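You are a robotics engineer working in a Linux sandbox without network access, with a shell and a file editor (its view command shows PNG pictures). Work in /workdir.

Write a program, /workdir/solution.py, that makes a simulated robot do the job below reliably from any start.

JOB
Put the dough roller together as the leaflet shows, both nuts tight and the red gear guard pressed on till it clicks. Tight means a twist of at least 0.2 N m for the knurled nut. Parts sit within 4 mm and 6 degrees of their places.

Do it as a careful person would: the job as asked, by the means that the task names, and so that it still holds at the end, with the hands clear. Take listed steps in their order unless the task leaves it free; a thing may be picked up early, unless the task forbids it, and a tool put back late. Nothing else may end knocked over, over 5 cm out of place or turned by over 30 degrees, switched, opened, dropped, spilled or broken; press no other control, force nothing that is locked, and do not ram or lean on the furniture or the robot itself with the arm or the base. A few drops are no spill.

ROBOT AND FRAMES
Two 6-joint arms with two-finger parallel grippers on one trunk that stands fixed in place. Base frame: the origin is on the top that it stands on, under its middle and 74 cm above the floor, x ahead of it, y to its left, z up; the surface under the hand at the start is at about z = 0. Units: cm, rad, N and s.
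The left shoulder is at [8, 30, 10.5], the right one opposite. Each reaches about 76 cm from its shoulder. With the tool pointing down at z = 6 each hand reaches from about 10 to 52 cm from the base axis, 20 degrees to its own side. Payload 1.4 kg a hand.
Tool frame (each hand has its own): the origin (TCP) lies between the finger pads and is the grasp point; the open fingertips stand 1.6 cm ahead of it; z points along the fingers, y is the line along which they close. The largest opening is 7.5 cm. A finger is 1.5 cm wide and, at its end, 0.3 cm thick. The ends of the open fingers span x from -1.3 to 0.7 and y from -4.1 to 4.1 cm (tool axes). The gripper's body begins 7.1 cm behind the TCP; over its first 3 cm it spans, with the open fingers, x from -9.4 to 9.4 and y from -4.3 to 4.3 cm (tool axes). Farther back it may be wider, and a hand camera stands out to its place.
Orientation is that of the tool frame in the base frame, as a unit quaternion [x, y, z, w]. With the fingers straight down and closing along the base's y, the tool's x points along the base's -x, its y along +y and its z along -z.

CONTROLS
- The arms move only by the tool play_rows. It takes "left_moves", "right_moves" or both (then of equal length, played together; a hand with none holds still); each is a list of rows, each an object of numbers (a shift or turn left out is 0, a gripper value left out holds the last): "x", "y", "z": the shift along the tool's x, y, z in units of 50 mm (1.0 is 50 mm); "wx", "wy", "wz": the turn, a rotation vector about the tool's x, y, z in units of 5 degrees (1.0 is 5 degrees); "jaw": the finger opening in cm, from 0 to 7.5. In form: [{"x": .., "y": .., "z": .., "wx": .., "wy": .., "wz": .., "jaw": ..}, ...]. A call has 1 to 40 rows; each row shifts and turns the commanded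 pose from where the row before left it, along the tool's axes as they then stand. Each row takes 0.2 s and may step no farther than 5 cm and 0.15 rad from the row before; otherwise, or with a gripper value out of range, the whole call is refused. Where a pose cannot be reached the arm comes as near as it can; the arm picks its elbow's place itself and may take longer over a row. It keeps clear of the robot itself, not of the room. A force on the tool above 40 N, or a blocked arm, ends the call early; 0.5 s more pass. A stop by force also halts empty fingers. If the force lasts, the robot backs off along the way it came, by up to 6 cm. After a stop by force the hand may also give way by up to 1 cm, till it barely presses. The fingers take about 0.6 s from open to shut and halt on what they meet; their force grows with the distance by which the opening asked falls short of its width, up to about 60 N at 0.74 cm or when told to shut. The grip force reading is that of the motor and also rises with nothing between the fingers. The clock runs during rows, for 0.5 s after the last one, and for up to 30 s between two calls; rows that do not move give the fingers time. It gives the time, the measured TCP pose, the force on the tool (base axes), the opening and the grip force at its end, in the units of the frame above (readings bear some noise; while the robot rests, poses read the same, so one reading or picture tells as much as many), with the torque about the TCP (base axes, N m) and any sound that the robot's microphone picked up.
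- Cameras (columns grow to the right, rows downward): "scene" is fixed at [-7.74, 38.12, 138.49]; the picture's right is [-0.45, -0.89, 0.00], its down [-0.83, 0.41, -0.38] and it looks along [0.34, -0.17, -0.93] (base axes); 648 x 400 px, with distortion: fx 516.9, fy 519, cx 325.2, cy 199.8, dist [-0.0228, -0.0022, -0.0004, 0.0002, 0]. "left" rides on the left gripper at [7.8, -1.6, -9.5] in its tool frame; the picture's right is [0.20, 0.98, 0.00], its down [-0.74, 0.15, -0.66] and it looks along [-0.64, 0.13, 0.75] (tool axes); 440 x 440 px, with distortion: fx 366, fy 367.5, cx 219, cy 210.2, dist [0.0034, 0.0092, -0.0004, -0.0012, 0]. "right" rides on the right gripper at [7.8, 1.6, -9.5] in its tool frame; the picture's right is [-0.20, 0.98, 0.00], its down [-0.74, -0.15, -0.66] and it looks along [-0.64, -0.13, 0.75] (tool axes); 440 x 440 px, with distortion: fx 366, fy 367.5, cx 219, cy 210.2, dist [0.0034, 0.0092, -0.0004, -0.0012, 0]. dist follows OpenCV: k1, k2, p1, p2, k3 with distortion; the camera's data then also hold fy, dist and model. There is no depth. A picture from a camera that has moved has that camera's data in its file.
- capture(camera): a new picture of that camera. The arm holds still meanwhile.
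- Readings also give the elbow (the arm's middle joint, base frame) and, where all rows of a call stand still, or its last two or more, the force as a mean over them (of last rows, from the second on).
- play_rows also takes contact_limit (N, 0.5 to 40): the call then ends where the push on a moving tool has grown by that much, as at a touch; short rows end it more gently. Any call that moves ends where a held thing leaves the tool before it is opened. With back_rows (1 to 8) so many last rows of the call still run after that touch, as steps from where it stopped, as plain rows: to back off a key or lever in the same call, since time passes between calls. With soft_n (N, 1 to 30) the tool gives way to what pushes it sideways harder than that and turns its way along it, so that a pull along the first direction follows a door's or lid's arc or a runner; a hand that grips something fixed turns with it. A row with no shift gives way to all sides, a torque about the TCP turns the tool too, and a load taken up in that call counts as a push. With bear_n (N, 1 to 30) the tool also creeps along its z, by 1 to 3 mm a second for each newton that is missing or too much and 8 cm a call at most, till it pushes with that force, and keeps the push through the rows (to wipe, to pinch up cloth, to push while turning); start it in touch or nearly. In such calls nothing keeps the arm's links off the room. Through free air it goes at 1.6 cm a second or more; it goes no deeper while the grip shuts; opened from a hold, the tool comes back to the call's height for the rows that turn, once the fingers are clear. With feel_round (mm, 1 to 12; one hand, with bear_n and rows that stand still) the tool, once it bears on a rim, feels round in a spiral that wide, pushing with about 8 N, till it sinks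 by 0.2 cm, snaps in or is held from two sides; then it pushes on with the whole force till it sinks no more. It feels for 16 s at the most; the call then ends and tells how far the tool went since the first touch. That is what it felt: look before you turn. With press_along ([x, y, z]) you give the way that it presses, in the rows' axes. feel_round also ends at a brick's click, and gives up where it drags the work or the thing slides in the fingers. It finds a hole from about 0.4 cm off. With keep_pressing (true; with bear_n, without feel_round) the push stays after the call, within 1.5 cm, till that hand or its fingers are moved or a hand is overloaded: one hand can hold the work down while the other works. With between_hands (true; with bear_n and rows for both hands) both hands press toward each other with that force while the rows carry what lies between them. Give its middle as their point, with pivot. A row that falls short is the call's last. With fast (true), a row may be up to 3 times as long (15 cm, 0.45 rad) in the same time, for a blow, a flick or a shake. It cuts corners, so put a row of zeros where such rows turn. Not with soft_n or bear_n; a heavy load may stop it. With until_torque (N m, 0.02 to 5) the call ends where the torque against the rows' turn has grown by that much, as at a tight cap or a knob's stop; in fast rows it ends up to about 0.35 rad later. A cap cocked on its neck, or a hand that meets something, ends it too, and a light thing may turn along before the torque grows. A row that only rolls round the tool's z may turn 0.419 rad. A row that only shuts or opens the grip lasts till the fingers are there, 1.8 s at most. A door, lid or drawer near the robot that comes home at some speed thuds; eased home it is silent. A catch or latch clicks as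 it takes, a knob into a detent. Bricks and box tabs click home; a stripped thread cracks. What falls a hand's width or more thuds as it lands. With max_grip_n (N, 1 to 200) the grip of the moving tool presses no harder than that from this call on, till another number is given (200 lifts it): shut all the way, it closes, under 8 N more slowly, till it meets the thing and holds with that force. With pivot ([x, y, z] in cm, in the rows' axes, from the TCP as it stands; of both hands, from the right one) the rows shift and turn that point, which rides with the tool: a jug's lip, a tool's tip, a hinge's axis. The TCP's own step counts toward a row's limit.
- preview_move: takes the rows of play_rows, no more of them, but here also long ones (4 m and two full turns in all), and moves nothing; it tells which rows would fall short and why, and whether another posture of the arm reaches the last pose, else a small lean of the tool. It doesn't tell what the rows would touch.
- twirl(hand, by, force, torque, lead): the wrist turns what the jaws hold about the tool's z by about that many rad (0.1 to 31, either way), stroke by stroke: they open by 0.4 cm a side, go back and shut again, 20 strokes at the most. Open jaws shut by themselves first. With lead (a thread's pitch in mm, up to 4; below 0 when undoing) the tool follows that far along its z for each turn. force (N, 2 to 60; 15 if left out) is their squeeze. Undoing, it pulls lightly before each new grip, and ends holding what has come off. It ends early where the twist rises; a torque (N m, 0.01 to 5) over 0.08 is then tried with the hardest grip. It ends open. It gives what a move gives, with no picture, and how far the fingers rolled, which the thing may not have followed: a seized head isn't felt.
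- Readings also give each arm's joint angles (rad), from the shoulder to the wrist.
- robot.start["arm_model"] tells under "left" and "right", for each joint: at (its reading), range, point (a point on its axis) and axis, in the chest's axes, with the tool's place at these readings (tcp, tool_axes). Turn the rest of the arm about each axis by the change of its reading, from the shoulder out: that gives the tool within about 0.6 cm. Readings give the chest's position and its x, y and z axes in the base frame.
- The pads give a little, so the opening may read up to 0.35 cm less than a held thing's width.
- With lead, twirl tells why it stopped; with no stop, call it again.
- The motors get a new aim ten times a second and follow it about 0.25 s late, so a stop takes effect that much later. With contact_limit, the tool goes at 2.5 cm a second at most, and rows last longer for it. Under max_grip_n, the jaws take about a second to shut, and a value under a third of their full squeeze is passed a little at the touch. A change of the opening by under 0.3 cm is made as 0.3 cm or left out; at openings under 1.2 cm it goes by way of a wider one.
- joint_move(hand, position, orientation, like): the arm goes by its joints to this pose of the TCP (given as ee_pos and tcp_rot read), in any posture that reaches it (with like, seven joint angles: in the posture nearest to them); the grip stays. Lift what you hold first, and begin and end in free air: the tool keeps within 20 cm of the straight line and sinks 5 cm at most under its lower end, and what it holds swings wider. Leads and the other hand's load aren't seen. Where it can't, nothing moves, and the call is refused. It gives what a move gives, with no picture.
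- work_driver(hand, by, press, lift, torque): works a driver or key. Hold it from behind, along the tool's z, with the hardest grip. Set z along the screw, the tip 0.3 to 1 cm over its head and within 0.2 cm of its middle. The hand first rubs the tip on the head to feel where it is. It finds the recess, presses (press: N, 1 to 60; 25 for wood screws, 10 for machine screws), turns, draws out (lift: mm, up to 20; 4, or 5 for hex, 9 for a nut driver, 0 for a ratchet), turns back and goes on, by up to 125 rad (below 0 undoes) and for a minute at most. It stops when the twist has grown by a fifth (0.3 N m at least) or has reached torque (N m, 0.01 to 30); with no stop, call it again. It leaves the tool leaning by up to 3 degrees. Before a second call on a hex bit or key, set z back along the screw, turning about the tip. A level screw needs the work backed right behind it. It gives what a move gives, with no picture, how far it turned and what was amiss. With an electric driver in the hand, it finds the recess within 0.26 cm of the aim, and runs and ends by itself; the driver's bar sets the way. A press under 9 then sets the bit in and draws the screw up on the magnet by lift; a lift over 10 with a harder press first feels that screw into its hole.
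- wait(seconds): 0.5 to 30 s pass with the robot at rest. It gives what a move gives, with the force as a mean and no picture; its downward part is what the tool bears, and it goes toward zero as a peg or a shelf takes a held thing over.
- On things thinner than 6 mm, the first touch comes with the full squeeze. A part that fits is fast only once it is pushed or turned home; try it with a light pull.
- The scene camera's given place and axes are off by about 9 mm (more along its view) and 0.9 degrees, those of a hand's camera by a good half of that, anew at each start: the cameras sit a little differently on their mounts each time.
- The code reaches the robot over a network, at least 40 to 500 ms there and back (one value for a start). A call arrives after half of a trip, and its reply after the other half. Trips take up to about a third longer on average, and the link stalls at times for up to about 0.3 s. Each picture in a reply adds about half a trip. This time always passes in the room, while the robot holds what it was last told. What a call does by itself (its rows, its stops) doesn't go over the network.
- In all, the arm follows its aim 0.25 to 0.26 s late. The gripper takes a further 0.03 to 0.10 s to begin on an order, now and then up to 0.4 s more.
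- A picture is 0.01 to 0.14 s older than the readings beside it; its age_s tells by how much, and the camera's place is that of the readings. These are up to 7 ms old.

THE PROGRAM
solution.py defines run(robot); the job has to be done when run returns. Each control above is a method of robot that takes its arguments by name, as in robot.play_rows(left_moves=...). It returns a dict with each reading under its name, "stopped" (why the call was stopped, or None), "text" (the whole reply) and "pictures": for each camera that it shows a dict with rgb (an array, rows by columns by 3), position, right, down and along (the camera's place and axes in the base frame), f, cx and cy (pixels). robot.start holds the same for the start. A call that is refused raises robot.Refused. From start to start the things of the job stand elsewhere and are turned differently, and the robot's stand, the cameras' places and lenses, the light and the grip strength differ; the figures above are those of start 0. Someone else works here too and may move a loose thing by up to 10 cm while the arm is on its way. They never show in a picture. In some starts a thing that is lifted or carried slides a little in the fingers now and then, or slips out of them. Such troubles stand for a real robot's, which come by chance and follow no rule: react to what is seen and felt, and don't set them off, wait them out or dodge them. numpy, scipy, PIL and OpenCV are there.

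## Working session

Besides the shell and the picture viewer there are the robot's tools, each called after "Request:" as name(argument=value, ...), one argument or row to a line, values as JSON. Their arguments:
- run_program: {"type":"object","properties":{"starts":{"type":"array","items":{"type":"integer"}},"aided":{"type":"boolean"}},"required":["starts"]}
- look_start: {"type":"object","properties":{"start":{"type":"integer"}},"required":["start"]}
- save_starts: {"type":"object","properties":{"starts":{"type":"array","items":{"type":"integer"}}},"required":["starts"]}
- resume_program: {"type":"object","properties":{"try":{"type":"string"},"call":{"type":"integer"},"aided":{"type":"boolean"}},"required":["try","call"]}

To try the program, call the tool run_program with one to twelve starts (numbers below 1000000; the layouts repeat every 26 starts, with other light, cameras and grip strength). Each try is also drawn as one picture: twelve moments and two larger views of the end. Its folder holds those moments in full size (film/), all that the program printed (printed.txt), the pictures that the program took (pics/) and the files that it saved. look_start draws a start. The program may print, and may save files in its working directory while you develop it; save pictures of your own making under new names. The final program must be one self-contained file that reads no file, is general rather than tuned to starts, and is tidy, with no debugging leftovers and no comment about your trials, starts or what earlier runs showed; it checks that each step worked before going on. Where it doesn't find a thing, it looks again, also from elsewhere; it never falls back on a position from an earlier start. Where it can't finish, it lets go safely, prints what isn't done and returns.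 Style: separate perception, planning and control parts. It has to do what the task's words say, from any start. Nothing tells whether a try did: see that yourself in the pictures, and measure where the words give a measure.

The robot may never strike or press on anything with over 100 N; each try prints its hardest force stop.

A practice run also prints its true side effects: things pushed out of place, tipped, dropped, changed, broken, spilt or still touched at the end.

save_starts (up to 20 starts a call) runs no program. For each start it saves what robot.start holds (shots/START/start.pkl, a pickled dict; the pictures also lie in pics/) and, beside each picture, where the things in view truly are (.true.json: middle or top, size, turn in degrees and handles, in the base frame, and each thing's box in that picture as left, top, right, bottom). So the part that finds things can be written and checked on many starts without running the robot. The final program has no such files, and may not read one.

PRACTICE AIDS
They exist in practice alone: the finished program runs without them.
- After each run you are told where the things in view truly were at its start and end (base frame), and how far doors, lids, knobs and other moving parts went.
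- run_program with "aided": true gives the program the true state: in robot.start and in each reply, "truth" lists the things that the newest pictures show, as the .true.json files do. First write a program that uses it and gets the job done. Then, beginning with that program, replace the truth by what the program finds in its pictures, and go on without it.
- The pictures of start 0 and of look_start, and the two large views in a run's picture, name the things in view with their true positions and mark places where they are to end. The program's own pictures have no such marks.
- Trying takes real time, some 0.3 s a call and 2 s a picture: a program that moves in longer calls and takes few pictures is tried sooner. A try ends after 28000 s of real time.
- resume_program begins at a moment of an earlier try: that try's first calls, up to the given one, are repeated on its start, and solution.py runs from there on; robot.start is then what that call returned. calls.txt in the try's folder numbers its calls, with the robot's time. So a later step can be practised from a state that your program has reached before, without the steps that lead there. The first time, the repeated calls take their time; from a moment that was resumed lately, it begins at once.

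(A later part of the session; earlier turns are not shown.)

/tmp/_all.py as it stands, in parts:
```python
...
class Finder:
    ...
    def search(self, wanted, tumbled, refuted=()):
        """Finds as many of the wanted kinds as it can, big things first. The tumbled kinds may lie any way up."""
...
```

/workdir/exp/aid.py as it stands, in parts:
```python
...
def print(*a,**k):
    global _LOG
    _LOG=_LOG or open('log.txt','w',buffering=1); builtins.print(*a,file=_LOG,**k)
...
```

```bash
cd /workdir; cat src/i_grips.py
```

```text
# ======================================================================================
# Planning: grips, and stops on the table where no single grip will do
# ======================================================================================

APPROACH = 3.2
TIGHT_GAP, EASY_GAP = 0.8, 1.8


def backed_off(T, distance=APPROACH):
    """The tool drawn back upward, along the faces of the fingers."""
    return shifted(T, distance * unit(UP - T[2, 1] * T[:3, 1]))


def opened(width, gap):
    return min(FULL_OPENING, width + gap)


@functools.lru_cache(20)
def turning_grips(kind):
    """Those of a kind's turning grips in which it stays clear of the palm and the camera."""
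    return [grip for grip in kind.turning if all(
        kind.shape.depth(apply(grip.pose, hand_skin(side, round(opened(grip.width, EASY_GAP), 1), 0.9))).min() > 0.3 for side in SIDES)]


@dataclass(eq=False)
class Hop:
    """One carry of a thing, toward a step's seat or to it: the thing's pose before and after, as the grip takes it,
    and the cost of all the carries that it needs."""
    thing: Thing
    step: Step
    side: str
    grip: Grip
    start: np.ndarray
    goal: np.ndarray
    final: bool
    cost: float


class GripPlanner:
    """Finds the cheapest chain of carries that brings a thing to a step's seat. The places of a chain are where the
    thing is, its seat, and stops on the table. Each has a pose in which the thing is taken and one in which it is left;
    they differ where it is left aslant, to settle by itself."""

    START, SEAT = 0, 1
    TAKE, LEAVE = 0, 1
    HOP_COST, DEAD_END = 2.5, 100.0

    def __init__(self, world, thing, step, dislike=lambda side, grip: 0, must_stop=False):
        self.world, self.thing, self.step, self.kind = world, thing, step, thing.kind
        to_come = world.due_before(self.kind)
        self.must_stop = must_stop or bool(to_come)
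        self.upright = self.kind.is_upright(thing.pose)
        self.grips = [(side, grip) for side in SIDES for grip in self.kind.grips + ([] if self.upright else turning_grips(self.kind))]
        self.grips += [(side, Grip(inv(hold.pose), hold.width, 0.0)) for side, hold in world.holds.items() if hold and hold.thing is thing]
        self.dislike = np.array([self.HOP_COST + grip.cost + dislike(side, grip) for side, grip in self.grips])
        self.now = self.surroundings()
        self.later = self.surroundings(to_come=to_come) if to_come else self.now
        self.twins, self.checked = np.array(self.kind.twins), set()
        self.seat_way = [world.frame.pose[:3, :3] @ shift for shift in step.way]
        self.places = np.array([[thing.pose] * 2, [world.frame.pose @ step.seat] * 2])
        self.costs = np.full((2, 2, len(self.grips), len(self.twins)), np.inf)
        self.costs[self.SEAT, self.LEAVE] = self.reach_costs(self.places[1:, 0], self.seat_way)[0]
        if world.is_held(thing):
            self.costs[self.START, self.TAKE, -1, 0] = 0
            self.checked.add((self.START, self.TAKE, len(self.grips) - 1, 0))
        else:
            self.costs[self.START, self.TAKE] = self.reach_costs(self.places[:1, 0], [APPROACH * UP], min(0, thing.lowest))[0]

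    def surroundings(self, without=(), to_come=()):
        return {side: Surroundings(self.world, side, [self.thing, *without], True, to_come) for side in SIDES}

    def reach_costs(self, poses, way, floor=0.0):
        """For each of the thing's poses, each grip and each twin, how awkward it is for the arm; infinite if impossible."""
        tools = poses[:, None, None] @ (self.twins[None] @ np.array([grip.pose for _, grip in self.grips])[:, None])
        costs = np.full(tools.shape[:3], np.inf)
        for side in SIDES:
            out = np.linalg.norm(tools[..., :2, 3] - shoulder(side)[:2], axis=-1)
            likely = np.array([name == side for name, _ in self.grips])[:, None] & (tools[..., 2, 2] < 0.1) & (out < 72)
            T = tools[likely]
            low = [(T[:, 2, :3] @ points.T).min(-1) + T[:, 2, 3] - floor for points in (hand_outline(side), fingers(3.0).corners)]
            likely[likely] = (low[0] > 0.3) & (low[1] > -0.3)
            T = tools[likely]
            along = [(T, SLIGHT_LEAN / 2)] + [(pose(shift) @ T, SLIGHT_LEAN) for shift in way]
            room, leaning = (np.min([self.world.leeway(side, postures_near(self.world, side, poses, share * lean))
                                     for poses, lean in along], 0) for share in (0, 1))
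            cost = np.interp(room, (-0.05, 0.02, 0.07, 0.2), (5.0, 2.5, 0.6, 0)) + 2 * T[:, 2, 1] ** 2
            costs[likely] = np.where(leaning > LEAST_LEEWAY, cost + (np.maximum(0, np.abs(out[likely] - 30) - 10) / 20) ** 2, np.inf)
        return costs

    def room(self, around, place, action, index, twin):
        """How much room the hand has to spare when it takes or leaves the thing at a place, and the cost of its being little."""
        side, grip = self.grips[index]
        T = self.places[place, action] @ self.twins[twin] @ grip.pose
        tools = [T, backed_off(T, APPROACH / 2), backed_off(T)]
        if place == self.SEAT:
            tools = [shifted(T, UP * self.step.glides)] + [shifted(T, share * shift) for shift in self.seat_way for share in (0.5, 1)]
        postures, opening = postures_near(self.world, side, np.array(tools)), opened(grip.width, TIGHT_GAP)
        own = around[side].own_gaps(postures, opening).min() if self.world.leeway(side, postures).min() > 0 else -np.inf
        if own < -0.9:
            return own, np.inf
        gaps = functools.partial(around[side].thing_gaps, spacing=0.35, loaded=False, floor=-np.inf)
        room, cost = gaps(postures, opening).min(), 4 * max(0, 1.2 - own, 1.2 - 3 * own)
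        if place == self.SEAT:
            room = min(room, gaps(postures[:1], grip.width)[0], around[side].pin_gap(tools[0], opening) + 0.05)
            room -= 0.3 if self.kind is GUARD else 0.08
            return min(own, room), np.inf if room < -0.2 else cost + (6 - 20 * room) * (room < 0)
        return min(own, room - 0.15), np.inf if room < 0.15 else cost + 4 * max(0, 0.55 - room)

    def room_to_take(self, around, enough):
        """The most room that any grip has where the thing lies, up to what is enough."""
        best, costs = -np.inf, self.costs[self.START, self.TAKE] + self.dislike[:, None]
        for flat in np.argsort(costs, None)[:np.isfinite(costs).sum()]:
            best = max(best, self.room(around, self.START, self.TAKE, *np.unravel_index(flat, costs.shape))[0])
            if best >= enough:
                return enough
        return best

    def add_stops(self, count):
        """Adds free places on the table at which the thing can be put down and gripped anew."""
        random, shape, spots = self.world.dice(len(self.places)), self.kind.shape, self.world.spots
        rests = self.kind.rests[:1] if self.upright else self.kind.rests[:1] * 3 + self.kind.rests
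        slants = [np.eye(3)] + ([] if self.upright or shape.radius > 5 else [turn(s * 15 * DEG) for turn in (rot_x, rot_y) for s in BOTH])
        pairs = np.array([[rest] + lying(shape, slant @ rest[:3, :3]) for rest in rests for slant in slants])
        off_robot = np.min([np.linalg.norm((spots - foot)[:, :2], axis=1) for foot in (*map(shoulder, SIDES), 0)], 0)
        spots = spots[(depth_within(self.world.outline, spots) > shape.radius + 5) & (off_robot > shape.radius + 14)]
        stops = np.array([flat_pose(*spot[:2], random.uniform(-np.pi, np.pi)) @ pairs[random.integers(len(pairs))]
                          for spot in spots[random.integers(len(spots), size=4 * count)]])
        stops = stops[self.later['left'].space.gaps(placed(part_skin(self.kind, 1.5), stops[:, 0])) >= 2.5][:count]
        if len(stops):
            take = self.reach_costs(stops[:, self.TAKE], [APPROACH * UP])
            leave = self.reach_costs(stops[:, self.LEAVE], [APPROACH * UP]) if len(slants) > 1 else take
            way = sum(np.linalg.norm(stops[:, 0, :2, 3] - end[:2, 3], axis=1) for end in self.places[:2, 0]) / 100
            self.places = np.vstack([self.places, stops])
            self.costs = np.vstack([self.costs, np.stack([take, leave + way[:, None, None]], 1)])

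    def cheapest(self, costs):
        """The cheapest chain, clear or not, as its cost and its carries (grip, from place, to place). One that does
        not get to the seat costs DEAD_END more."""
        take, leave = costs[:, self.TAKE] + self.dislike, costs[:, self.LEAVE]
        onward = [self.DEAD_END * (np.arange(len(take)) != self.SEAT)]
        for _ in range(3):
            onward.append(np.minimum(onward[-1], (take + (leave + onward[-1][:, None]).min(0)).min(1)))
        place, total, chain = self.START, None, []
        for ahead in onward[::-1]:
            options = take[place] + leave + ahead[:, None]
            if self.must_stop and not chain:
                options[self.SEAT] = np.inf
            to, index = np.unravel_index(options.argmin(), options.shape)
            chain.append((index, place, to))
            place, total = to, total or options.min()
            if to == self.SEAT or total >= self.DEAD_END:
                break
        return total, chain

    def first_hop(self):
        """The first carry of the cheapest chain for which the hand has room throughout."""
        least = self.costs.min(-1)
        while True:
            total, chain = self.cheapest(least)
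            if not np.isfinite(total):
                return None
            uses = [(place, action, index, self.costs[place, action, index].argmin())
                    for index, *places in chain for action, place in enumerate(places)]
            for use in uses:
                extra = 0 if use in self.checked else self.room(self.now if use[0] == self.START else self.later, *use)[1]
                self.checked.add(use)
                if extra:
                    self.costs[use] += extra
                    least[use[:3]] = self.costs[use[:3]].min()
                    break
            else:
                start, goal = (self.places[place, action] @ self.twins[twin] for place, action, _, twin in uses[:2])
                return Hop(self.thing, self.step, *self.grips[uses[0][2]], start, goal, uses[1][0] == self.SEAT, total)


def best_hop(planners):
    """The best first carry that any of the planners finds, looking for stops on the table only if they are needed."""
    for count, good_enough in ((0, 2 * GripPlanner.HOP_COST + 0.8), (200, 12.0), (600, np.inf)):
        for planner in planners if count else ():
            planner.add_stops(count)
        hop = min(filter(None, (planner.first_hop() for planner in planners)), key=lambda hop: hop.cost, default=None)
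        if hop and hop.cost < good_enough:
            break
    return hop


def about_to_be_shut_in(world):
    """A loose part that can be gripped now, but hardly once the parts that come before it are on the frame."""
    for thing in world.loose():
        if np.linalg.norm(thing.middle - world.frame.middle) < 30 and world.due_before(thing.kind):
            planner = GripPlanner(world, thing, world.open_steps(thing.kind)[0])
            later = planner.room_to_take(planner.later, 0.4)
            if later < 0.4 and planner.room_to_take(planner.now, 0.6) > max(0, later + 0.1):
                return thing
    return None


def crowding(world, thing):
    """A loose part that leaves the hand no room to grip the thing."""
    planner = GripPlanner(world, thing, world.open_steps(thing.kind)[0])
    near = [other for other in world.loose() if other is not thing and np.linalg.norm(other.middle - thing.middle) < 20]
    near.sort(key=lambda other: np.linalg.norm(other.middle - thing.middle))
    return next((other for other in near if planner.room_to_take(planner.surroundings([other]), 0.1) > 0), None)


def has_room(world, side, T, without=()):
    """Whether the hand, as far open as it now is, can be at the tool pose T."""
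    around, opening = Surroundings(world, side, without, alone=True), round(world.openings[side], 1)
    gap = min(around.space.gaps(apply(T, hand_skin(side, opening, 0.35))), around.pin_gap(T, opening) - 0.05)
    return gap > -0.3 and world.leeway(side, postures_near(world, side, T[None], 2 * SLIGHT_LEAN))[0] > 0


def widest_opening(world, side, thing, T, width):
    """How far the fingers may be open on their way down to the tool pose T."""
    postures = postures_near(world, side, np.array([T, backed_off(T, APPROACH / 2)]))
    around = Surroundings(world, side, [thing], alone=True)
    for gap in (EASY_GAP, (EASY_GAP + TIGHT_GAP) / 2):
        if world.leeway(side, postures).min() > 0 and around.gaps(postures, opened(width, gap), 0.35, floor=-1).min() > 0.3 \
                and around.own_gaps(postures, opened(width, gap)).min() > 1:
            return opened(width, gap)
    return opened(width, TIGHT_GAP)


def lifted_gaps(thing, others, heights):
    """How far a thing stays from others when it is lifted by each of the heights."""
    poses = [shifted(thing.pose, UP * height) for height in heights]
    return Space([other.bulk for other in others if other is not thing]).gaps(placed(part_skin(thing.kind, 0.5), poses))


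def lying_on(world, thing):
    """A loose part that would come along or fall if the thing were lifted."""
    return next((other for other in world.loose() if lifted_gaps(thing, [other], np.arange(0.7, 4, 0.3)).min() < -0.12), None)


def lift_to_clear(world, thing):
    """How far a thing has to be lifted straight up to be free of the frame and all else."""
    heights = np.arange(APPROACH - 0.3, 10)
    return heights[(lifted_gaps(thing, world.things, heights) > 0.35).argmax()]


def circling(world, side, nut, T, place):
    """The tool's poses round a nut's axis, clockwise from T, and at which of them the arm can be."""
    tools = np.array([turned(T, place, a) for a in np.arange(60) * -6 * DEG])
    postures = world.calibration.posture(side, tools)
    fine = world.leeway(side, postures) > 0.04
    if fine.any():
        around = Surroundings(world, side, [nut], alone=True)
        opening = opened(NUT_WIDTH, TIGHT_GAP)
        fine[fine] = (around.gaps(postures[fine], opening, 0.5, loaded=False) > 0.15) & (around.own_gaps(postures[fine], opening) > 0.8)
    return tools, fine


def longest_stroke(world, side, nut):
    """The tool's poses, counted from the nut's place, for the longest clockwise stroke that a grip allows."""
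    best, best_score, place = [], -np.inf, nut.pose[:3, 3]
    for grip in NUT.grips:
        tools, fine = circling(world, side, nut, pose(place) @ grip.pose, place)
        for first in np.flatnonzero(fine & ~np.roll(fine, 1)):
            count = np.roll(fine, -first).argmin()
            if count - 2 * grip.cost > best_score:
                best, best_score = pose(-place) @ np.roll(tools, -first, 0)[:count], count - 2 * grip.cost
    return best
```

```bash
cd /workdir; ls runs | tail -30; cat dev/lg.sh; cat exp/aid.py | head -120
```

```text
031_start8
032_start18
032_start26
032_start29
032_start30
032_start31
032_start32
032_start39
032_start41
032_start54
033_start29
034_start29
035_start43
035_start47
035_start48
035_start51
035_start52
035_start68
035_start75
035_start76
035_start83
036_start101
036_start102
036_start109
036_start55
036_start61
036_start69
036_start73
036_start79
036_start86
#!/bin/sh
# lg.sh run_dir [width]: setbacks with the carry before them
grep -a "^==\|Setback\|DROP\|END\|Not done\|assembled\|Traceback\|Error\|  #[0-9]* - " /workdir/runs/$1/log.txt | sed 's/ grip .*//; s/ {.*//; s/  */ /g' | awk '/^==/{h=$0;next}{if(h){print h;h=""};print}' | cut -c1-${2:-130}


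# ---------------- dev only ----------------
import pickle, time, traceback, os, builtins, glob
_LOG=None
def print(*a,**k):
    global _LOG
    _LOG=_LOG or open('log.txt','w',buffering=1); builtins.print(*a,file=_LOG,**k)
np.set_printoptions(precision=2, suppress=True, linewidth=220)
cv2.setNumThreads(1)
class Spy:
    def __init__(s,robot): s.r=robot; s.start=robot.start; s.Refused=robot.Refused; s.n=0; s.loud=False; s.pics=0; s.t=0; s.last=robot.start
    def __getattr__(s,name):
        def f(**k):
            s.n+=1; r=getattr(s.r,name)(**k); s.t=r.get('time',s.t); s.pics+=len(r.get('pictures') or ())
            if name!='capture': s.last=r
            extra={a:v for a,v in r.items() if not a.startswith(('left_','right_','chest','truth','pict','text','time','stopped','taken','stops')) and 'allow' not in a}
            if name!='capture' and (r['stopped'] or extra or s.loud or name!='play_rows' or 'until_torque' in k or 'max_grip_n' in k):
                h='left' if 'left_moves' in k or k.get('hand')=='left' else 'right'
                print(f'  #{s.n} {h[0]}',{a:v for a,v in k.items() if 'moves' not in a},'STOP:'+str(r['stopped']).replace('the force on the tool changed by as much as was asked','touch').replace('stopped in ','').split('; the commanded')[0][:120] if r['stopped'] else '',r[h+'_ee_pos'],'F',r[h+'_contact_force'],'M',r[h+'_wrist_torque'],'o',r[h+'_opening'],str(extra)[:200] if extra else '')
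            return r
        return f
SPY=None
def brief(T): return np.r_[T[:3,3],np.degrees(rotvec(T[:3,:3]))]
def lies(T): return np.r_[T[:3,3],np.degrees([yaw_of(T),tilt_of(T)])].round(1)
def spy_on(cls,name,show,before=None):
    old=getattr(cls,name)
    def new(self,*a,**k):
        if before: before(self,*a)
        out=old(self,*a,**k)
        if show: show(self,out,*a)
        return out
    setattr(cls,name,new)
CPU=collections.Counter()
def timed(owner,name):
    old=getattr(owner,name) if owner else globals()[name]
    def new(*a,**k):
        t=time.process_time()
        try: return old(*a,**k)
        finally: CPU[name]+=time.process_time()-t
    setattr(owner,name,new) if owner else globals().__setitem__(name,new)
for o,n in ((None,'find_path'),(None,'best_hop'),(None,'viewpoint'),(None,'about_to_be_shut_in'),(None,'longest_stroke'),(None,'parking'),(Overview,'add'),(Overview,'take_stock'),(Sight,'look'),(Sight,'frame_in'),(Sight,'held_in'),(Sight,'recognise'),(Sight,'thing_in'),(Calibration,'solve'),(GripPlanner,'__init__')): timed(o,n)
LASTFIT=[None]; FITS=[]
def _fit(f,out,*a): LASTFIT[0]=out; FITS.append((f,out))
spy_on(EdgeFitter,'refine',_fit)
def sup(): return '%.2f/%d'%max((f.support,f.count) for _,f in FITS) if FITS else '-'
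def clear(*a): FITS.clear()
OVER={}
def overlay(pic,items):
    key=id(pic)
    if OVER.get('key')!=key or OVER['n']!=SPY.n: OVER.update(key=key,n=SPY.n,im=cv2.resize((255*(pic.rgb[...,::-1]/255.)**0.8).astype(np.uint8),None,fx=2,fy=2,interpolation=cv2.INTER_CUBIC))
    im=OVER['im']
    for f,T in items:
        i=f.in_view(T)
        if not len(i): continue
        uv,n=f.layout(T,i); d,w=f.offsets(uv,n,1.0)
        for (u,v),ww in zip((uv+.5)*2-.5,w): cv2.circle(im,(int(u*16),int(v*16)),12,(0,255,0) if ww>.4 else (0,0,255),-1,cv2.LINE_AA,4)
    os.makedirs('ov',exist_ok=True); cv2.imwrite(f'ov/{SPY.n}.jpg',im,[1,80])
def ov(s,p,t): overlay(p,[(s.fitter(p,t),p.local(t.pose))])
def show_held(s,out,p):
    h=s.world.holds[p.side]; print(f'  #{SPY.n} held {out} {sup()}',brief(h.pose)); ov(s,p,h.thing)
def show_thing(s,out,p,t,*a): print(f'  #{SPY.n} thing {t.kind.name} {out} {sup()}',lies(t.pose)); ov(s,p,t)
def show_rec(s,out,p,f,t): out,plain=out; print(f'  #{SPY.n} recognise {t.kind.name} {out is not None} {sup()}','' if plain else 'UNFACED',lies(t.pose if out is None else out),'' if out is None or t.kind.lie_alike(out,t.pose) else 'UNLIKE'); overlay(p,[(s.fitter(p,t),p.local(t.pose if out is None else out))])
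def show_frame(s,out,p):
    SUP[0]=sup(); ov(s,p,Thing(FRAME,out) if 0 else s.world.frame)
    if not s.world.holds[p.side]: print(f'  #{SPY.n} frame {p.side[0]} {sup()}',lies(out))
SUP=['']
spy_on(Sight,'held_in',show_held,clear); spy_on(Sight,'thing_in',show_thing,clear); spy_on(Sight,'recognise',show_rec,clear); spy_on(Sight,'frame_in',show_frame,clear)
spy_on(Sight,'off_seat',lambda s,out,*a: print('     off_seat',None if out is None else lies(out) if a[1].kind is NUT else brief(out)))
spy_on(Handler,'misplacement',lambda s,out,side,place: print(f'     off z{place[2,3]:.1f}',out[0],f'{out[1]/DEG:.1f}deg frame {SUP[0]} F',s.arms.forces[side]))
spy_on(Handler,'rejudge_distance',lambda h,out,side,l: out and print('     bias',h.world.holds[side].bias))
spy_on(World,'add',lambda w,out,k,T: print(f'  #{SPY.n} + {k.name}',lies(T)))
spy_on(World,'lose',lambda w,out,t: print(f'  #{SPY.n} - {t.kind.name}',lies(t.pose)))
spy_on(World,'drop',None,lambda w,side: print(f'  #{SPY.n} DROP {w.holds[side].thing.kind.name}',lies(w.holds[side].thing.pose),'in frame',lies(inv(w.frame.pose)@w.holds[side].thing.pose)))
spy_on(Arms,'tap',None,lambda a,side,T,way,depth,stir=0: print(f'  #{SPY.n+1} tap',stir or ''))
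spy_on(Arms,'press_to_click',lambda a,out,side,d: print(f'  #{SPY.n} press {out}',a.read[side][:3,3]-P0[0],a.forces[side]),lambda a,side,d: P0.__setitem__(0,a.read[side][:3,3]))
P0=[0]
spy_on(Job,'carry',None,lambda j,h: print(f'== #{SPY.n} t{SPY.t:.0f} carry {h.thing.kind.name} {h.side} cost {h.cost:.1f} {"final" if h.final else "stop"} from',lies(h.start),'to',lies(h.goal),'grip',brief(h.grip.pose).round(1),h.grip.width))
spy_on(Handler,'tighten',None,lambda h,side,step,stroke: print(f'== #{SPY.n} t{SPY.t:.0f} tighten {side} {len(stroke)}'))
spy_on(Scout,'hunt',None,lambda s,k: print(f'== #{SPY.n} hunt {k.name}'))
spy_on(Job,'free_hands',None,lambda j,a: print(f'  #{SPY.n} free_hands',a))
KINDS=[k for g in BY_SIZE for k in g]; FLAT=[s for g in STAGES for s in g]; STATIC=KINDS+FLAT+[g for k in KINDS for g in k.grips+k.turning]; SID={id(o):i for i,o in enumerate(STATIC)}
CLASSES={n:c for n,c in list(globals().items()) if isinstance(c,type) and n in 'Job World Arms Sight Scout Handler Overview Picture Calibration Thing Hold Hop Fit Grip View'.split()}
class Saver(pickle.Pickler):
    def persistent_id(s,o): return 'spy' if isinstance(o,Spy) else SID[id(o)] if id(o) in SID else 'c'+o.__name__ if isinstance(o,type) and CLASSES.get(o.__name__) is o else None
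    def reducer_override(s,o): return (blank,(type(o),),{k:v for k,v in vars(o).items() if k not in('smooth','slope_x','slope_y','grain','edge_maps')}) if type(o).__name__ in CLASSES and not isinstance(o,type) else NotImplemented
import copyreg
def blank(c): return c.__new__(c)
blank=copyreg.__newobj__
class Loader(pickle.Unpickler):
    def persistent_load(s,i): return SPY if i=='spy' else STATIC[i] if isinstance(i,int) else CLASSES[i[1:]]
def save(job,*a):
    os.makedirs('st',exist_ok=True); o=job.sight.overview; t=o.tint; o.tint=t.astype(np.float16)
    with open(f'st/{SPY.n}.pkl','wb') as f: Saver(f).dump(job)
    o.tint=t; print(f'SAVED {SPY.n} t{SPY.t:.0f} cpu {time.process_time():.0f}')
def load(path):
    job=Loader(open(path,'rb')).load(); o=job.sight.overview; o.tint=o.tint.astype(np.float32); return job
spy_on(Job,'advance',None,save)
spy_on(Arms,'settle',lambda a,out,side,T,*l: out>0.35 and print(f'  #{SPY.n} settle miss',a.world.tool(side)[:3,3]-T[:3,3],l,a.forces[side]))
spy_on(Arms,'feel_to',lambda a,out,side,T,*l: out and distance(a.world.tool(side),T)[0]>0.45 and print(f'  #{SPY.n} felt miss',a.world.tool(side)[:3,3]-T[:3,3],a.forces[side]))
class Enough(BaseException): pass
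def _cap(job):
    if SPY.t>2800 or job.world.setbacks>=CAP_SETBACKS: raise Enough()
CAP_SETBACKS=12
spy_on(Job,'advance',None,_cap)
def traced(name):
    old=getattr(Job,name)
    def new(s,*a):
        try: return old(s,*a)
        except Setback: raise
        except Exception: print(traceback.format_exc()); builtins.print('BUG'); raise
    setattr(Job,name,new)
traced('advance'); traced('free_hands')
def run(robot):
    global SPY
    SPY=Spy(robot)
    try:
        if robot.start['time']>0.5:
            path=open('/workdir/resume.txt').read().strip(); SPY.n=int(path.split('/')[-1][:-4]); job=load(path); job.scout.survey=lambda: None
            job.arms.take(robot.start) if 'left_ee_pos' in robot.start else 0
```

```bash
cd /workdir; ls dev; cat dev/plan.py | head -80
```

```text
_b.py
_c.py
_e.py
_t.py
_z.py
base0.py
base1.py
c1.py
c2.py
c3.py
c4.py
c5.py
c6.py
contacts.py
e1.py
e2.py
e3.py
ed.py
fit0.py
g1.py
g2.py
h1.py
k1.py
k2.py
k3.py
k4.py
kin0.py
lg.sh
lib.py
m_finger.py
m_frame.py
m_parts.py
mont.py
n1.py
n2.py
n3.py
n4.py
partviews.pkl
plan.py
plan2.py
r1.py
reach.py
s1.py
s10.py
s11.py
s2.py
s3.py
s4.py
s5.py
s6.py
s7.py
s8.py
s9.py
scenes.pkl
sec.sh
sparse.py
st.py
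sv.py
t1.py
t2.py
t3.py
t4.py
t7.py
t8.py
t9.py
taps.py
zoom.py
from sv import *
def world_of(s,quiet=True):
    """the true layout, with tilted plates laid flat"""
    p=shot(s); w=World(); w.postures={h:posture_for(h,meas(p.read,h)) for h in SIDES}; w.openings={h:7.5 for h in SIDES}
    o=Overview(w,p.read['pictures']['scene']); f=Finder(o.picture,o.tint,o.known,w.outline).search([LEAFLET],())
    for t in all_truth(s):
        if t['name'] in NAMES: th=thing_of(t); w.add(th.kind,th.pose)
    if f: w.add(LEAFLET,f[0].pose)
    w.outline=np.array([[-12,-80],[80,-80],[80,80],[-12,80]],float) if 0 else w.outline
    w.postures={h:parking(w,h,65*DEG) for h in SIDES}; return w
if __name__=='__main__':
  for s in map(int,sys.argv[1:]):
    w=world_of(s); [e.__setitem__(3,float(os.environ.get('J4',0))*DEG) for e in w.calibration.errors.values()]; t0=time.time(); line=f'{s:2d} '; tp=te=0
    for group in STAGES:
        todo=list(group); n=0
        while todo:
            th=w.loose(todo[0].kind); n+=1
            if not th: line+=' none'; break
            t2=time.time(); e=about_to_be_shut_in(w); te+=time.time()-t2
            if e: line+=' ['+e.kind.name+']'; th=[e]
            hop=best_hop([GripPlanner(w,t,st) for t in th for st in w.open_steps(t.kind)])
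            if hop is None or hop.cost>100 or n>8: line+=' FAIL '+todo[0].kind.name+(' take' if hop is None else ' seat'); break
            th,st=hop.thing,hop.step
            line+=f' {hop.side[0].upper()}{hop.cost-2.5:.1f}'; h=hop.side; t1=time.time()
            try:
                for o in SIDES:
                    if o!=h: w.postures[o]=parking(w,o,65*DEG)
                q=eased(w,h,backed_off(hop.start@hop.grip.pose)); p=find_path(w,h,q,opened(hop.grip.width,.8)); w.postures[h]=q; w.holds[h]=Hold(th,inv(hop.grip.pose),hop.grip.width)
                T=shifted(hop.goal@hop.grip.pose,w.frame.pose[:3,:3]@st.way[0] if hop.final else UP*APPROACH)
                q=eased(w,h,T); p2=find_path(w,h,q,hop.grip.width); w.postures[h]=q
            except Setback: line+=' NOPATH'+('2' if w.holds[h] else '1'); w.postures[h]=parking(w,h,65*DEG)
            tp+=time.time()-t1; w.holds[h]=None; th.pose=hop.goal
            if hop.final:
                w.seated[st]=th; w.refresh(); todo.remove(st)
                if st.kind is NUT: line+='s%d'%max(len(longest_stroke(w,x,th)) for x in SIDES)
        for st in todo:
            th=(w.loose(st.kind) or [Thing(st.kind,np.eye(4))])[0]; w.seated[st]=th; th in w.things or w.things.append(th); w.refresh()
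        line+=' |'
    print(line,f' {time.time()-t0:.0f}s paths {tp:.0f}s ahead {te:.0f}s',flush=True)
```

```bash
cd /workdir; cat > dev/gs.py <<'E'
import glob,re,sys
kind=sys.argv[1]
for run in sys.argv[2:]:
  for d in sorted(glob.glob(f'/workdir/runs/{run}_start*')):
    L=open(d+'/log.txt',errors='ignore').read().split('\n')
    idx=[i for i,l in enumerate(L) if l.startswith('==')]+[len(L)]
    for a,b in zip(idx,idx[1:]):
        if 'carry '+kind in L[a]:
            h=L[a]; g=re.sub(r'\s+',' ',h.split('grip')[1]); m=re.search(r'#(\d+) t\d+ carry .*? (left|right) cost (\S+) (\w+)',h)
            sb=[l for l in L[a:b] if 'Setback' in l]; taps=sum(' tap' in l for l in L[a:b]); pr=[l.split('press')[1].split()[0] for l in L[a:b] if ' press ' in l]
            print(d.split('/')[-1],m.group(1),m.group(2)[0],m.group(3),m.group(4),g,'taps',taps,pr,sb[0][9:50] if sb else 'ok')
E
python dev/gs.py guard 028 032 035 036
```

```text
028_start10 498 l 6.8 final  [ 0. 1.2 12.6 -110.4 110.4 29.6] 2.5 taps 3 ['True'] ok
028_start11 484 l 10.6 stop  [ -0.2 0. 9.8 0. 160. 0. ] 5.6 taps 0 [] ok
028_start11 503 l 5.5 final  [ 0.6 0. 11.4 177.3 0. -31.3] 5.6 taps 5 ['True'] ok
028_start12 458 l 3.4 final  [ 0.8 0. 12.1 179.3 0. -15.7] 5.6 taps 3 ['True'] ok
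028_start14 471 l 15.3 stop  [ 0. -3.1 12.4 -97.5 97.5 45.5] 2.5 taps 0 [] ok
028_start14 491 l 5.8 final  [ 0. 2.1 12.6 122. 122. -10.7] 2.5 taps 7 ['True'] ok
028_start19 547 l 8.3 stop  [ -0.5 0. 11.3 177.3 0. 31.3] 5.6 taps 0 [] the fingers do not get round the guard
028_start19 558 l 9.2 stop  [ -0.5 0. 9.7 177.3 0. 31.3] 5.6 taps 0 [] ok
028_start19 577 l 3.2 final  [ 0. 0. 11.3 0. 170. 0. ] 5.6 taps 4 ['True'] ok
028_start20 517 l 5.9 final  [ -0. 0. 10.5 0. 150. 0. ] 5.6 taps 3 [] the guard does not click
028_start20 556 r 3.9 final  [ 0.3 0. 9.6 0. 180. 0. ] 5.6 taps 0 [] the guard is not where the hand expects i
028_start20 565 r 3.9 final  [ 0.4 0. 12.1 0. 170. 0. ] 5.6 taps 4 ['True'] ok
028_start7 473 r 3.1 final  [ 0. 0. 11.3 0. 170. 0. ] 5.6 taps 14 [] the guard does not go in
028_start7 531 r 6.2 final  [ 0. 1.7 12.6 -122. 122. 10.7] 2.5 taps 28 ['False', 'False', 'False', 'False', 'False', 'False'] the guard does not click
028_start7 653 r 3.7 final  [ 0. 0. 9.7 0. 170. 0. ] 5.6 taps 4 ['True'] ok
028_start8 483 l 6.8 stop  [ 0.1 0. 9.6 180. 0. 0. ] 5.6 taps 0 [] ok
028_start8 503 l 3.1 final  [ 0. 0. 11.3 0. 170. 0. ] 5.6 taps 4 ['True'] ok
032_start18 474 r 3.7 final  [ 0.3 0. 9.6 0. 180. 0. ] 5.6 taps 3 ['True'] ok
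032_start26 513 l 5.1 final  [ 0. 2. 12.5 127.3 -127.3 0. ] 2.5 taps 3 ['True'] ok
032_start29 477 l 5.9 final  [ 1.1 0. 10.6 177.3 0. -31.3] 5.6 taps 3 ['True'] ok
032_start30 529 l 3.7 final  [ 0. 0. 9.7 0. 170. 0. ] 5.6 taps 4 ['True'] ok
032_start32 706 l 3.5 final  [ 0. 0. 9.7 0. 170. 0. ] 5.6 taps 5 ['True'] ok
032_start39 412 l 2.9 final  [ 0. 0. 11.3 0. 170. 0. ] 5.6 taps 3 ['True'] ok
032_start41 427 l 3.4 final  [ 0.5 0. 12. 180. 0. 0. ] 5.6 taps 3 ['True'] ok
032_start54 535 l 7.8 final  [ 0. 2.8 12.5 110.4 -110.4 29.6] 2.5 taps 3 ['of', 'of', 'of', 'of', 'of', 'of', 'of', 'of', 'of', 'of', 'of', 'of', 'of', 'of', 'of', 'of', 'of', 'True', 'of', 'of', 'of', 'of'] ok
035_start43 529 l 3.0 final  [ 0. 0. 11.3 0. 170. 0. ] 5.6 taps 4 ['True'] ok
035_start48 437 l 3.1 final  [ 0. 0. 11.3 0. 170. 0. ] 5.6 taps 6 ['True'] ok
035_start51 449 l 13.6 stop  [ 0. -2.9 12.6 -104.1 104.1 37.9] 2.5 taps 0 [] ok
035_start51 469 l 3.7 final  [ 0.3 0. 9.6 0. 180. 0. ] 5.6 taps 3 ['True'] ok
035_start52 471 l 5.5 final  [ 0. 2. 12.5 127.3 -127.3 0. ] 2.5 taps 3 ['True'] ok
035_start68 415 l 3.6 final  [ 0. 0. 9.7 0. 170. 0. ] 5.6 taps 3 ['True'] ok
035_start75 669 r 6.9 final  [ 0. 2.6 12.6 110.4 110.4 -29.6] 2.5 taps 3 ['True'] ok
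035_start76 521 l 4.7 final  [ 0.5 0. 12. 180. 0. 0. ] 5.6 taps 14 ['False', 'False', 'False', 'False', 'False', 'False', 'False', 'False', 'False', 'False', 'False'] the guard does not click
035_start76 673 l 3.4 final  [ 0.3 0. 9.6 0. 180. 0. ] 5.6 taps 3 ['True'] ok
035_start83 641 l 7.3 final  [ 0. 2.6 12.6 110.4 110.4 -29.6] 2.5 taps 3 ['True'] ok
036_start101 642 r 15.4 final  [ 0. 2.6 12.6 110.4 110.4 -29.6] 2.5 taps 3 ['True'] ok
036_start102 512 l 4.9 final  [ 0.9 0. 9.7 -0. -160. -0. ] 5.6 taps 3 ['True'] ok
036_start109 881 l 15.8 final  [ 0. 2.6 12.6 110.4 110.4 -29.6] 2.5 taps 19 [] the guard does not go in
036_start109 998 l 17.6 final  [ 0. 2.6 12.6 110.4 110.4 -29.6] 2.5 taps 0 [] the guard slipped out of the fingers
036_start109 1009 l 17.6 final  [ 0. 2.6 12.6 110.4 110.4 -29.6] 2.5 taps 0 [] the guard does not sit well between the f
036_start109 1026 l 19.1 stop  [ 0.9 0. 6.7 -0. -135. -0. ] 5.6 taps 0 [] ok
036_start109 1047 l 22.8 stop  [-0.5 0. 5.3 0. 45. 0. ] 5.6 taps 0 [] ok
036_start109 1065 l 19.2 stop  [ -0.8 0. 10.3 0. 105. 0. ] 5.6 taps 0 [] ok
036_start109 1084 l 22.7 stop  [-0.8 0. 1.8 0. 90. 0. ] 5.6 taps 0 [] ok
036_start109 1102 l 19.1 stop  [ -0.7 0. 6.5 0. 120. 0. ] 5.6 taps 0 [] ok
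036_start109 1122 l 19.1 final  [ 0. 2.9 12.6 104.1 104.1 -37.9] 2.5 taps 4 ['True'] ok
036_start55 500 l 8.0 final  [ 1.1 0. 10.6 177.3 0. -31.3] 5.6 taps 3 ['True'] ok
036_start61 448 l 7.2 stop  [ 0.3 0. 11.2 0. 180. 0. ] 5.6 taps 0 [] ok
036_start61 466 r 3.1 final  [ 0. 0. 11.3 0. 170. 0. ] 5.6 taps 6 ['False', 'False', 'True'] ok
036_start69 451 l 3.0 final  [ 0. 0. 11.3 0. 170. 0. ] 5.6 taps 5 ['True'] ok
036_start73 631 l 4.3 final  [ 0.2 0. 12.2 0. 160. 0. ] 5.6 taps 5 ['False'] the guard does not click
036_start73 689 l 4.9 final  [ 0.3 0. 10.6 0. 160. 0. ] 5.6 taps 3 ['True'] ok
036_start79 428 l 3.4 final  [ 0.8 0. 12.1 179.3 0. -15.7] 5.6 taps 3 ['True'] ok
036_start86 422 l 8.6 stop  [ 0.1 0. 9.6 180. 0. 0. ] 5.6 taps 0 [] ok
036_start86 441 l 3.1 final  [ 0. 0. 11.3 0. 170. 0. ] 5.6 taps 4 ['True'] ok
```

```bash
cd /workdir; cat src/h_space.py
```

```text
# ======================================================================================
# Planning: free space and paths
# ======================================================================================

def skin(solids, spacing):
    """Points spread over the outside of solids."""
    points = []
    for solid in solids:
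        low, high = solid.low, solid.high
        ahead_low, ahead_high = np.roll(low, -1, 0), np.roll(high, -1, 0)
        patches = list(zip(low, ahead_low, high, ahead_high))
        for end in (low, high):
            patches += [(a, b, end.mean(0), end.mean(0)) for a, b in zip(end, np.roll(end, -1, 0))]
        for a, b, c, d in patches:
            u, v = (np.linspace(0, 1, int(np.linalg.norm(e) / spacing * 2) + 2) for e in (b - a, c - a))
            u, v = u[:, None, None], v[None, :, None]
            points.append(((a + u * (b - a)) * (1 - v) + (c + u * (d - c)) * v).reshape(-1, 3))
    points = np.vstack(points)
    points = points[np.min([solid.depth(points) for solid in solids], 0) > -0.05]
    outermost = np.argsort(-np.linalg.norm(points - points.mean(0), axis=1), kind='stable')
    first = np.unique(np.floor(points[outermost] / spacing), axis=0, return_index=True)[1]
    return np.vstack([points[outermost[first]]] + [solid.corners for solid in solids if not solid.smooth])


@functools.lru_cache(200)
def hand_skin(side, opening, spacing):
    return skin(hand_solids(side, opening), spacing)


@functools.lru_cache(2)
def hand_outline(side):
    """The outermost corners of the hand behind its fingers."""
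    corners = np.vstack([solid.corners for solid in hand_solids(side, 4.0)])
    corners = corners[corners[:, 2] < -2]
    return corners[ConvexHull(corners).vertices]


@functools.lru_cache(50)
def part_skin(kind, spacing):
    return skin(kind.shape.solids, spacing)


class Space:
    """Obstacles, as groups of solids, and how far points stay from them."""

    FAR = 3.0

    def __init__(self, groups):
        self.groups = []
        for solids in groups:
            bounds = np.array([[solid.corners.min(0), solid.corners.max(0)] for solid in solids]) + [[-self.FAR], [self.FAR]]
            self.groups.append((bounds[:, 0].min(0), bounds[:, 1].max(0), list(zip(solids, bounds))))

    def gaps(self, points):
        """For each cloud of points (the last axis but one), its least distance from an obstacle."""
        flat = points.reshape(-1, 3)
        gap, low, high = np.full(len(flat), self.FAR), flat.min(0), flat.max(0)
        for group_low, group_high, members in self.groups:
            if (group_low < high).all() and (group_high > low).all():
                near = np.flatnonzero(((flat > group_low) & (flat < group_high)).all(1))
                some = flat[near]
                for solid, (solid_low, solid_high) in members if len(near) else ():
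                    inside = ((some > solid_low) & (some < solid_high)).all(1)
                    gap[near[inside]] = np.minimum(gap[near[inside]], solid.depth(some[inside]))
        return gap.reshape(points.shape[:-1]).min(-1)


def placed(points, poses):
    """A cloud of points at each of several poses."""
    poses = np.asarray(poses)
    return points @ np.swapaxes(poses[..., :3, :3], -1, -2) + poses[..., None, :3, 3]


SPHERE = unit(np.array([v for v in itertools.product((-1, 0, 1), repeat=3) if np.abs(v).sum() in (1, 3)], float))


class Surroundings:
    """How far one arm, with what it holds, stays from the table, the things there and to come, and the rest of the robot.
    With `alone`, the other arm is taken to be out of the way."""

    def __init__(self, world, side, without=(), alone=False, to_come=()):
        self.world, self.side, self.hold = world, side, world.holds[side]
        self.other = None if alone else world.postures[other_side(side)]
        self.space = Space([thing.bulk for thing in (*world.things, *to_come) if thing not in without and not world.is_held(thing)])

    def own_gaps(self, postures, opening):
        """How far the hand and wrist stay from the zones that the robot keeps clear."""
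        tools, joints = chain(self.side, postures)
        balls = hand_balls(self.side, round(opening, 1))
        ahead = turns(2, -SIDES[self.side] * postures[:, 0]) @ turns(1, postures[:, 1:4].sum(1) - np.pi) @ [6.5, 0, 0]
        points = np.hstack([placed(balls[:, :3], tools), joints[:, 2:], (joints[:, 3] + ahead)[:, None]])
        return (body_gaps(points, self.side, postures, self.other) - np.r_[balls[:, 3], 3.3, 3.55, 3.7]).min(-1)

    def gaps(self, postures, opening, *options, **named):
        return np.minimum(self.own_gaps(postures, opening), self.thing_gaps(postures, opening, *options, **named))

    def pin_gap(self, T, opening):
        """How far the hand at the tool pose T stays from the frame's pins, which are thin enough to slip through its skin."""
        axes = [(x, y, z) for x, y, low, high in PINS for z in np.linspace(low, high - PIN_RADIUS, 6)]
        points = apply(inv(T) @ self.world.frame.pose, axes)
        return min(solid.depth(points).min() for solid in hand_solids(self.side, opening)) - PIN_RADIUS

    def thing_gaps(self, postures, opening, spacing=0.9, loaded=True, floor=0.0):
        tools, joints = self.world.calibration.true_tool(self.side, postures), chain(self.side, postures)[1]
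        hand, gaps = placed(hand_skin(self.side, round(opening, 1), spacing), tools), []
        if self.hold and loaded:
            part = placed(part_skin(self.hold.thing.kind, spacing), tools @ self.hold.pose)
            hand = np.hstack([hand, part])
            gaps.append(body_gaps(part[:, ::5], self.side, postures, self.other).min(-1) + 0.5)
        shares = np.array([0.7, 1, 1.2, 1.4, 1.6, 1.8, 2, 2.5, 3])
        link = np.minimum(shares.astype(int), 2)
        axis = joints[:, link] + (shares - link)[:, None] * (joints[:, link + 1] - joints[:, link])
        arm = (axis[:, :, None] + 4.0 * SPHERE).reshape(len(postures), -1, 3)
        return np.min(gaps + [self.space.gaps(hand), self.space.gaps(arm), hand[..., 2].min(-1) - floor], 0)


LEANS = np.r_[np.arange(0, 6, 0.5), np.arange(6, 62, 2)] * DEG
LEAST_LEEWAY, SLIGHT_LEAN = 0.02, 3.5 * DEG


def leant(side, poses, about, angles):
    """Tool poses leant outward, away from the arm's shoulder, about a point each."""
    leans = Rotation.from_rotvec(unit(np.cross(about - shoulder(side), UP)) * np.reshape(angles, (-1, 1))).as_matrix()
    result = np.tile(np.eye(4), (len(leans), 1, 1))
    result[:, :3, :3], result[:, :3, 3] = leans @ poses[..., :3, :3], about + (leans @ (poses[..., :3, 3] - about)[..., None])[..., 0]
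    return result


def eased(world, side, T, about=None, leans=LEANS):
    """The posture for the tool pose T, leant about a point by as little as lets the arm reach it; or None."""
    postures = world.calibration.posture(side, leant(side, T, T[:3, 3] if about is None else about, leans))
    within = np.flatnonzero(world.leeway(side, postures) > LEAST_LEEWAY)
    return postures[within[0]] if len(within) else None


def postures_near(world, side, poses, lean=SLIGHT_LEAN):
    """The postures for tool poses; where the arm does not quite reach one, for that pose with a slight lean."""
    postures = world.calibration.posture(side, poses)
    short = world.leeway(side, postures) <= LEAST_LEEWAY
    if lean and short.any():
        postures[short] = world.calibration.posture(side, leant(side, poses[short], poses[short, :3, 3], lean))
    return postures


LEVERS = np.array([45.0, 45.0, 35.0, 24.0, 18.0, 11.0])


def travel_between(a, b):
    """About how far the hand's parts move between two postures."""
    return np.linalg.norm((a - b) * LEVERS, axis=-1)


def find_path(world, side, goal, opening):
    """Postures that lead to the goal along straight lines in joint space, well clear of everything."""
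    around, start, random = Surroundings(world, side), world.postures[side], world.dice()
    ends = np.array([start, goal])
    end_gaps, end_tools = around.gaps(ends, opening), world.calibration.true_tool(side, ends)
    raised = [eased(world, side, shifted(T, UP * height)) for T in end_tools for height in (2, 4, 7, 11, 16)]
    anchors = np.array([start, goal] + [q for q in raised if q is not None])

    def clear(postures, margin, growth):
        gone = travel_between(postures[:, None], ends).clip(0.5) - 0.5
        return around.gaps(postures, opening) >= np.minimum(margin, (end_gaps - 0.15 + growth * gone).min(1))

    for count, margin, growth in ((40, 2.2, 0.2), (120, 1.5, 0.08), (250, 0.8, 0.02)):
        a, b = anchors[random.integers(len(anchors), size=(2, count))]
        nodes = a + random.random((count, 1)) * (b - a) + random.normal(size=(count, 6)) * [0.2, 0.25, 0.25, 0.25, 0.15, 0.25]
        nodes = np.vstack([anchors[2:], nodes.clip(JOINT_RANGE[:, 0] + [0.1, 0.1, 0.2, 0.1, 0.2, 0.1], JOINT_RANGE[:, 1] - 0.1)])
        nodes = np.vstack([ends, nodes[clear(nodes, margin, growth) & (tool_at(side, nodes)[:, 2, 2] < -0.2)]])
        lengths, checked = travel_between(nodes[:, None], nodes) + 2.0, set()
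        while len(checked) < 2 * count:
            before = dijkstra(lengths, indices=1, return_predecessors=True)[1]
            route = [0]
            while route[-1] > 1 or len(route) == 1:
                route.append(before[route[-1]])
            if route[-1] < 0:
                break
            for i, j in zip(route, route[1:]):
                if frozenset((i, j)) not in checked:
                    checked.add(frozenset((i, j)))
                    if not clear(np.linspace(nodes[i], nodes[j], int(lengths[i, j] / 1.6) + 3), margin, growth).all():
                        lengths[i, j] = lengths[j, i] = np.inf
                        break
            else:
                return nodes[route[1:]]
    raise Setback('no free path for the %s arm' % side)


def parking(world, side, outward):
    """A folded posture, turned by about the given angle toward the arm's own side, that is clear of everything."""
    angles = outward * SIDES[side] + np.array([0, -10, 10, -20, 20, -35, -50, -70, -90]) * DEG * SIDES[side]
    postures = posture_for(side, np.array([pose(shoulder(side) + [29 * np.cos(a), 29 * np.sin(a), 13.5], pointing(a, 25 * DEG))
                                           for a in angles]))
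    return postures[Surroundings(world, side, alone=True).gaps(postures, FULL_OPENING).argmax()]


def viewpoint(world, side, mount, points, ranges, used, near):
    """A free posture in which the hand's camera has some points well in view, away from the postures used before
    and close to the one called near; or None."""
    random, tries, target = world.dice(len(used)), 600, points.mean(0)
    bearing = np.arctan2(*(target - shoulder(side))[1::-1])
    R = (turns(2, bearing + random.uniform(-0.6, 0.6, tries)) @ DOWN @ turns(1, -random.uniform(-0.15, 0.9, tries))
         @ turns(2, random.uniform(-1.9, 1.9, tries)))
    tools = np.tile(np.eye(4), (tries, 1, 1))
    seen = apply(mount, random.uniform(*ranges, (tries, 1)) * unit(np.array([0, -0.22, 1])))
    tools[:, :3, :3], tools[:, :3, 3] = R, target - np.einsum('nij,nj->ni', R, seen)
    postures, cameras = world.calibration.posture(side, tools), tools @ mount
    fine = (world.leeway(side, postures) > 0.1) & (cameras[:, 2, 2] < -0.55)
    for other in used:
        fine &= travel_between(postures, other) > 14
    if not fine.any():
        return None
    postures, cameras = postures[fine], cameras[fine]
    local, inner = placed(points, np.linalg.inv(cameras)), (points + target) / 2
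    lines = inner[:, None] + np.linspace(0.08, 0.5, 14)[:, None] * (cameras[:, None, None, :3, 3] - inner[:, None])
    hidden = Space([thing.bulk for thing in world.things if np.linalg.norm(thing.middle - target) > 0.5]).gaps(lines) < 0
    hidden |= (np.abs(local[..., :2] / local[..., 2:] + [0, 0.04]) > [0.54, 0.47]).any(-1)
    hidden |= fingers(FULL_OPENING).hides(mount[:3, 3], apply(mount, local.reshape(-1, 3))).reshape(hidden.shape)
    around = Surroundings(world, side, alone=True)
    best_first = postures[np.argsort(travel_between(postures, near) + 120 * hidden.mean(1))]
    return next((q for q in best_first if around.gaps(q[None], FULL_OPENING)[0] >= Space.FAR - 0.1), None)
```

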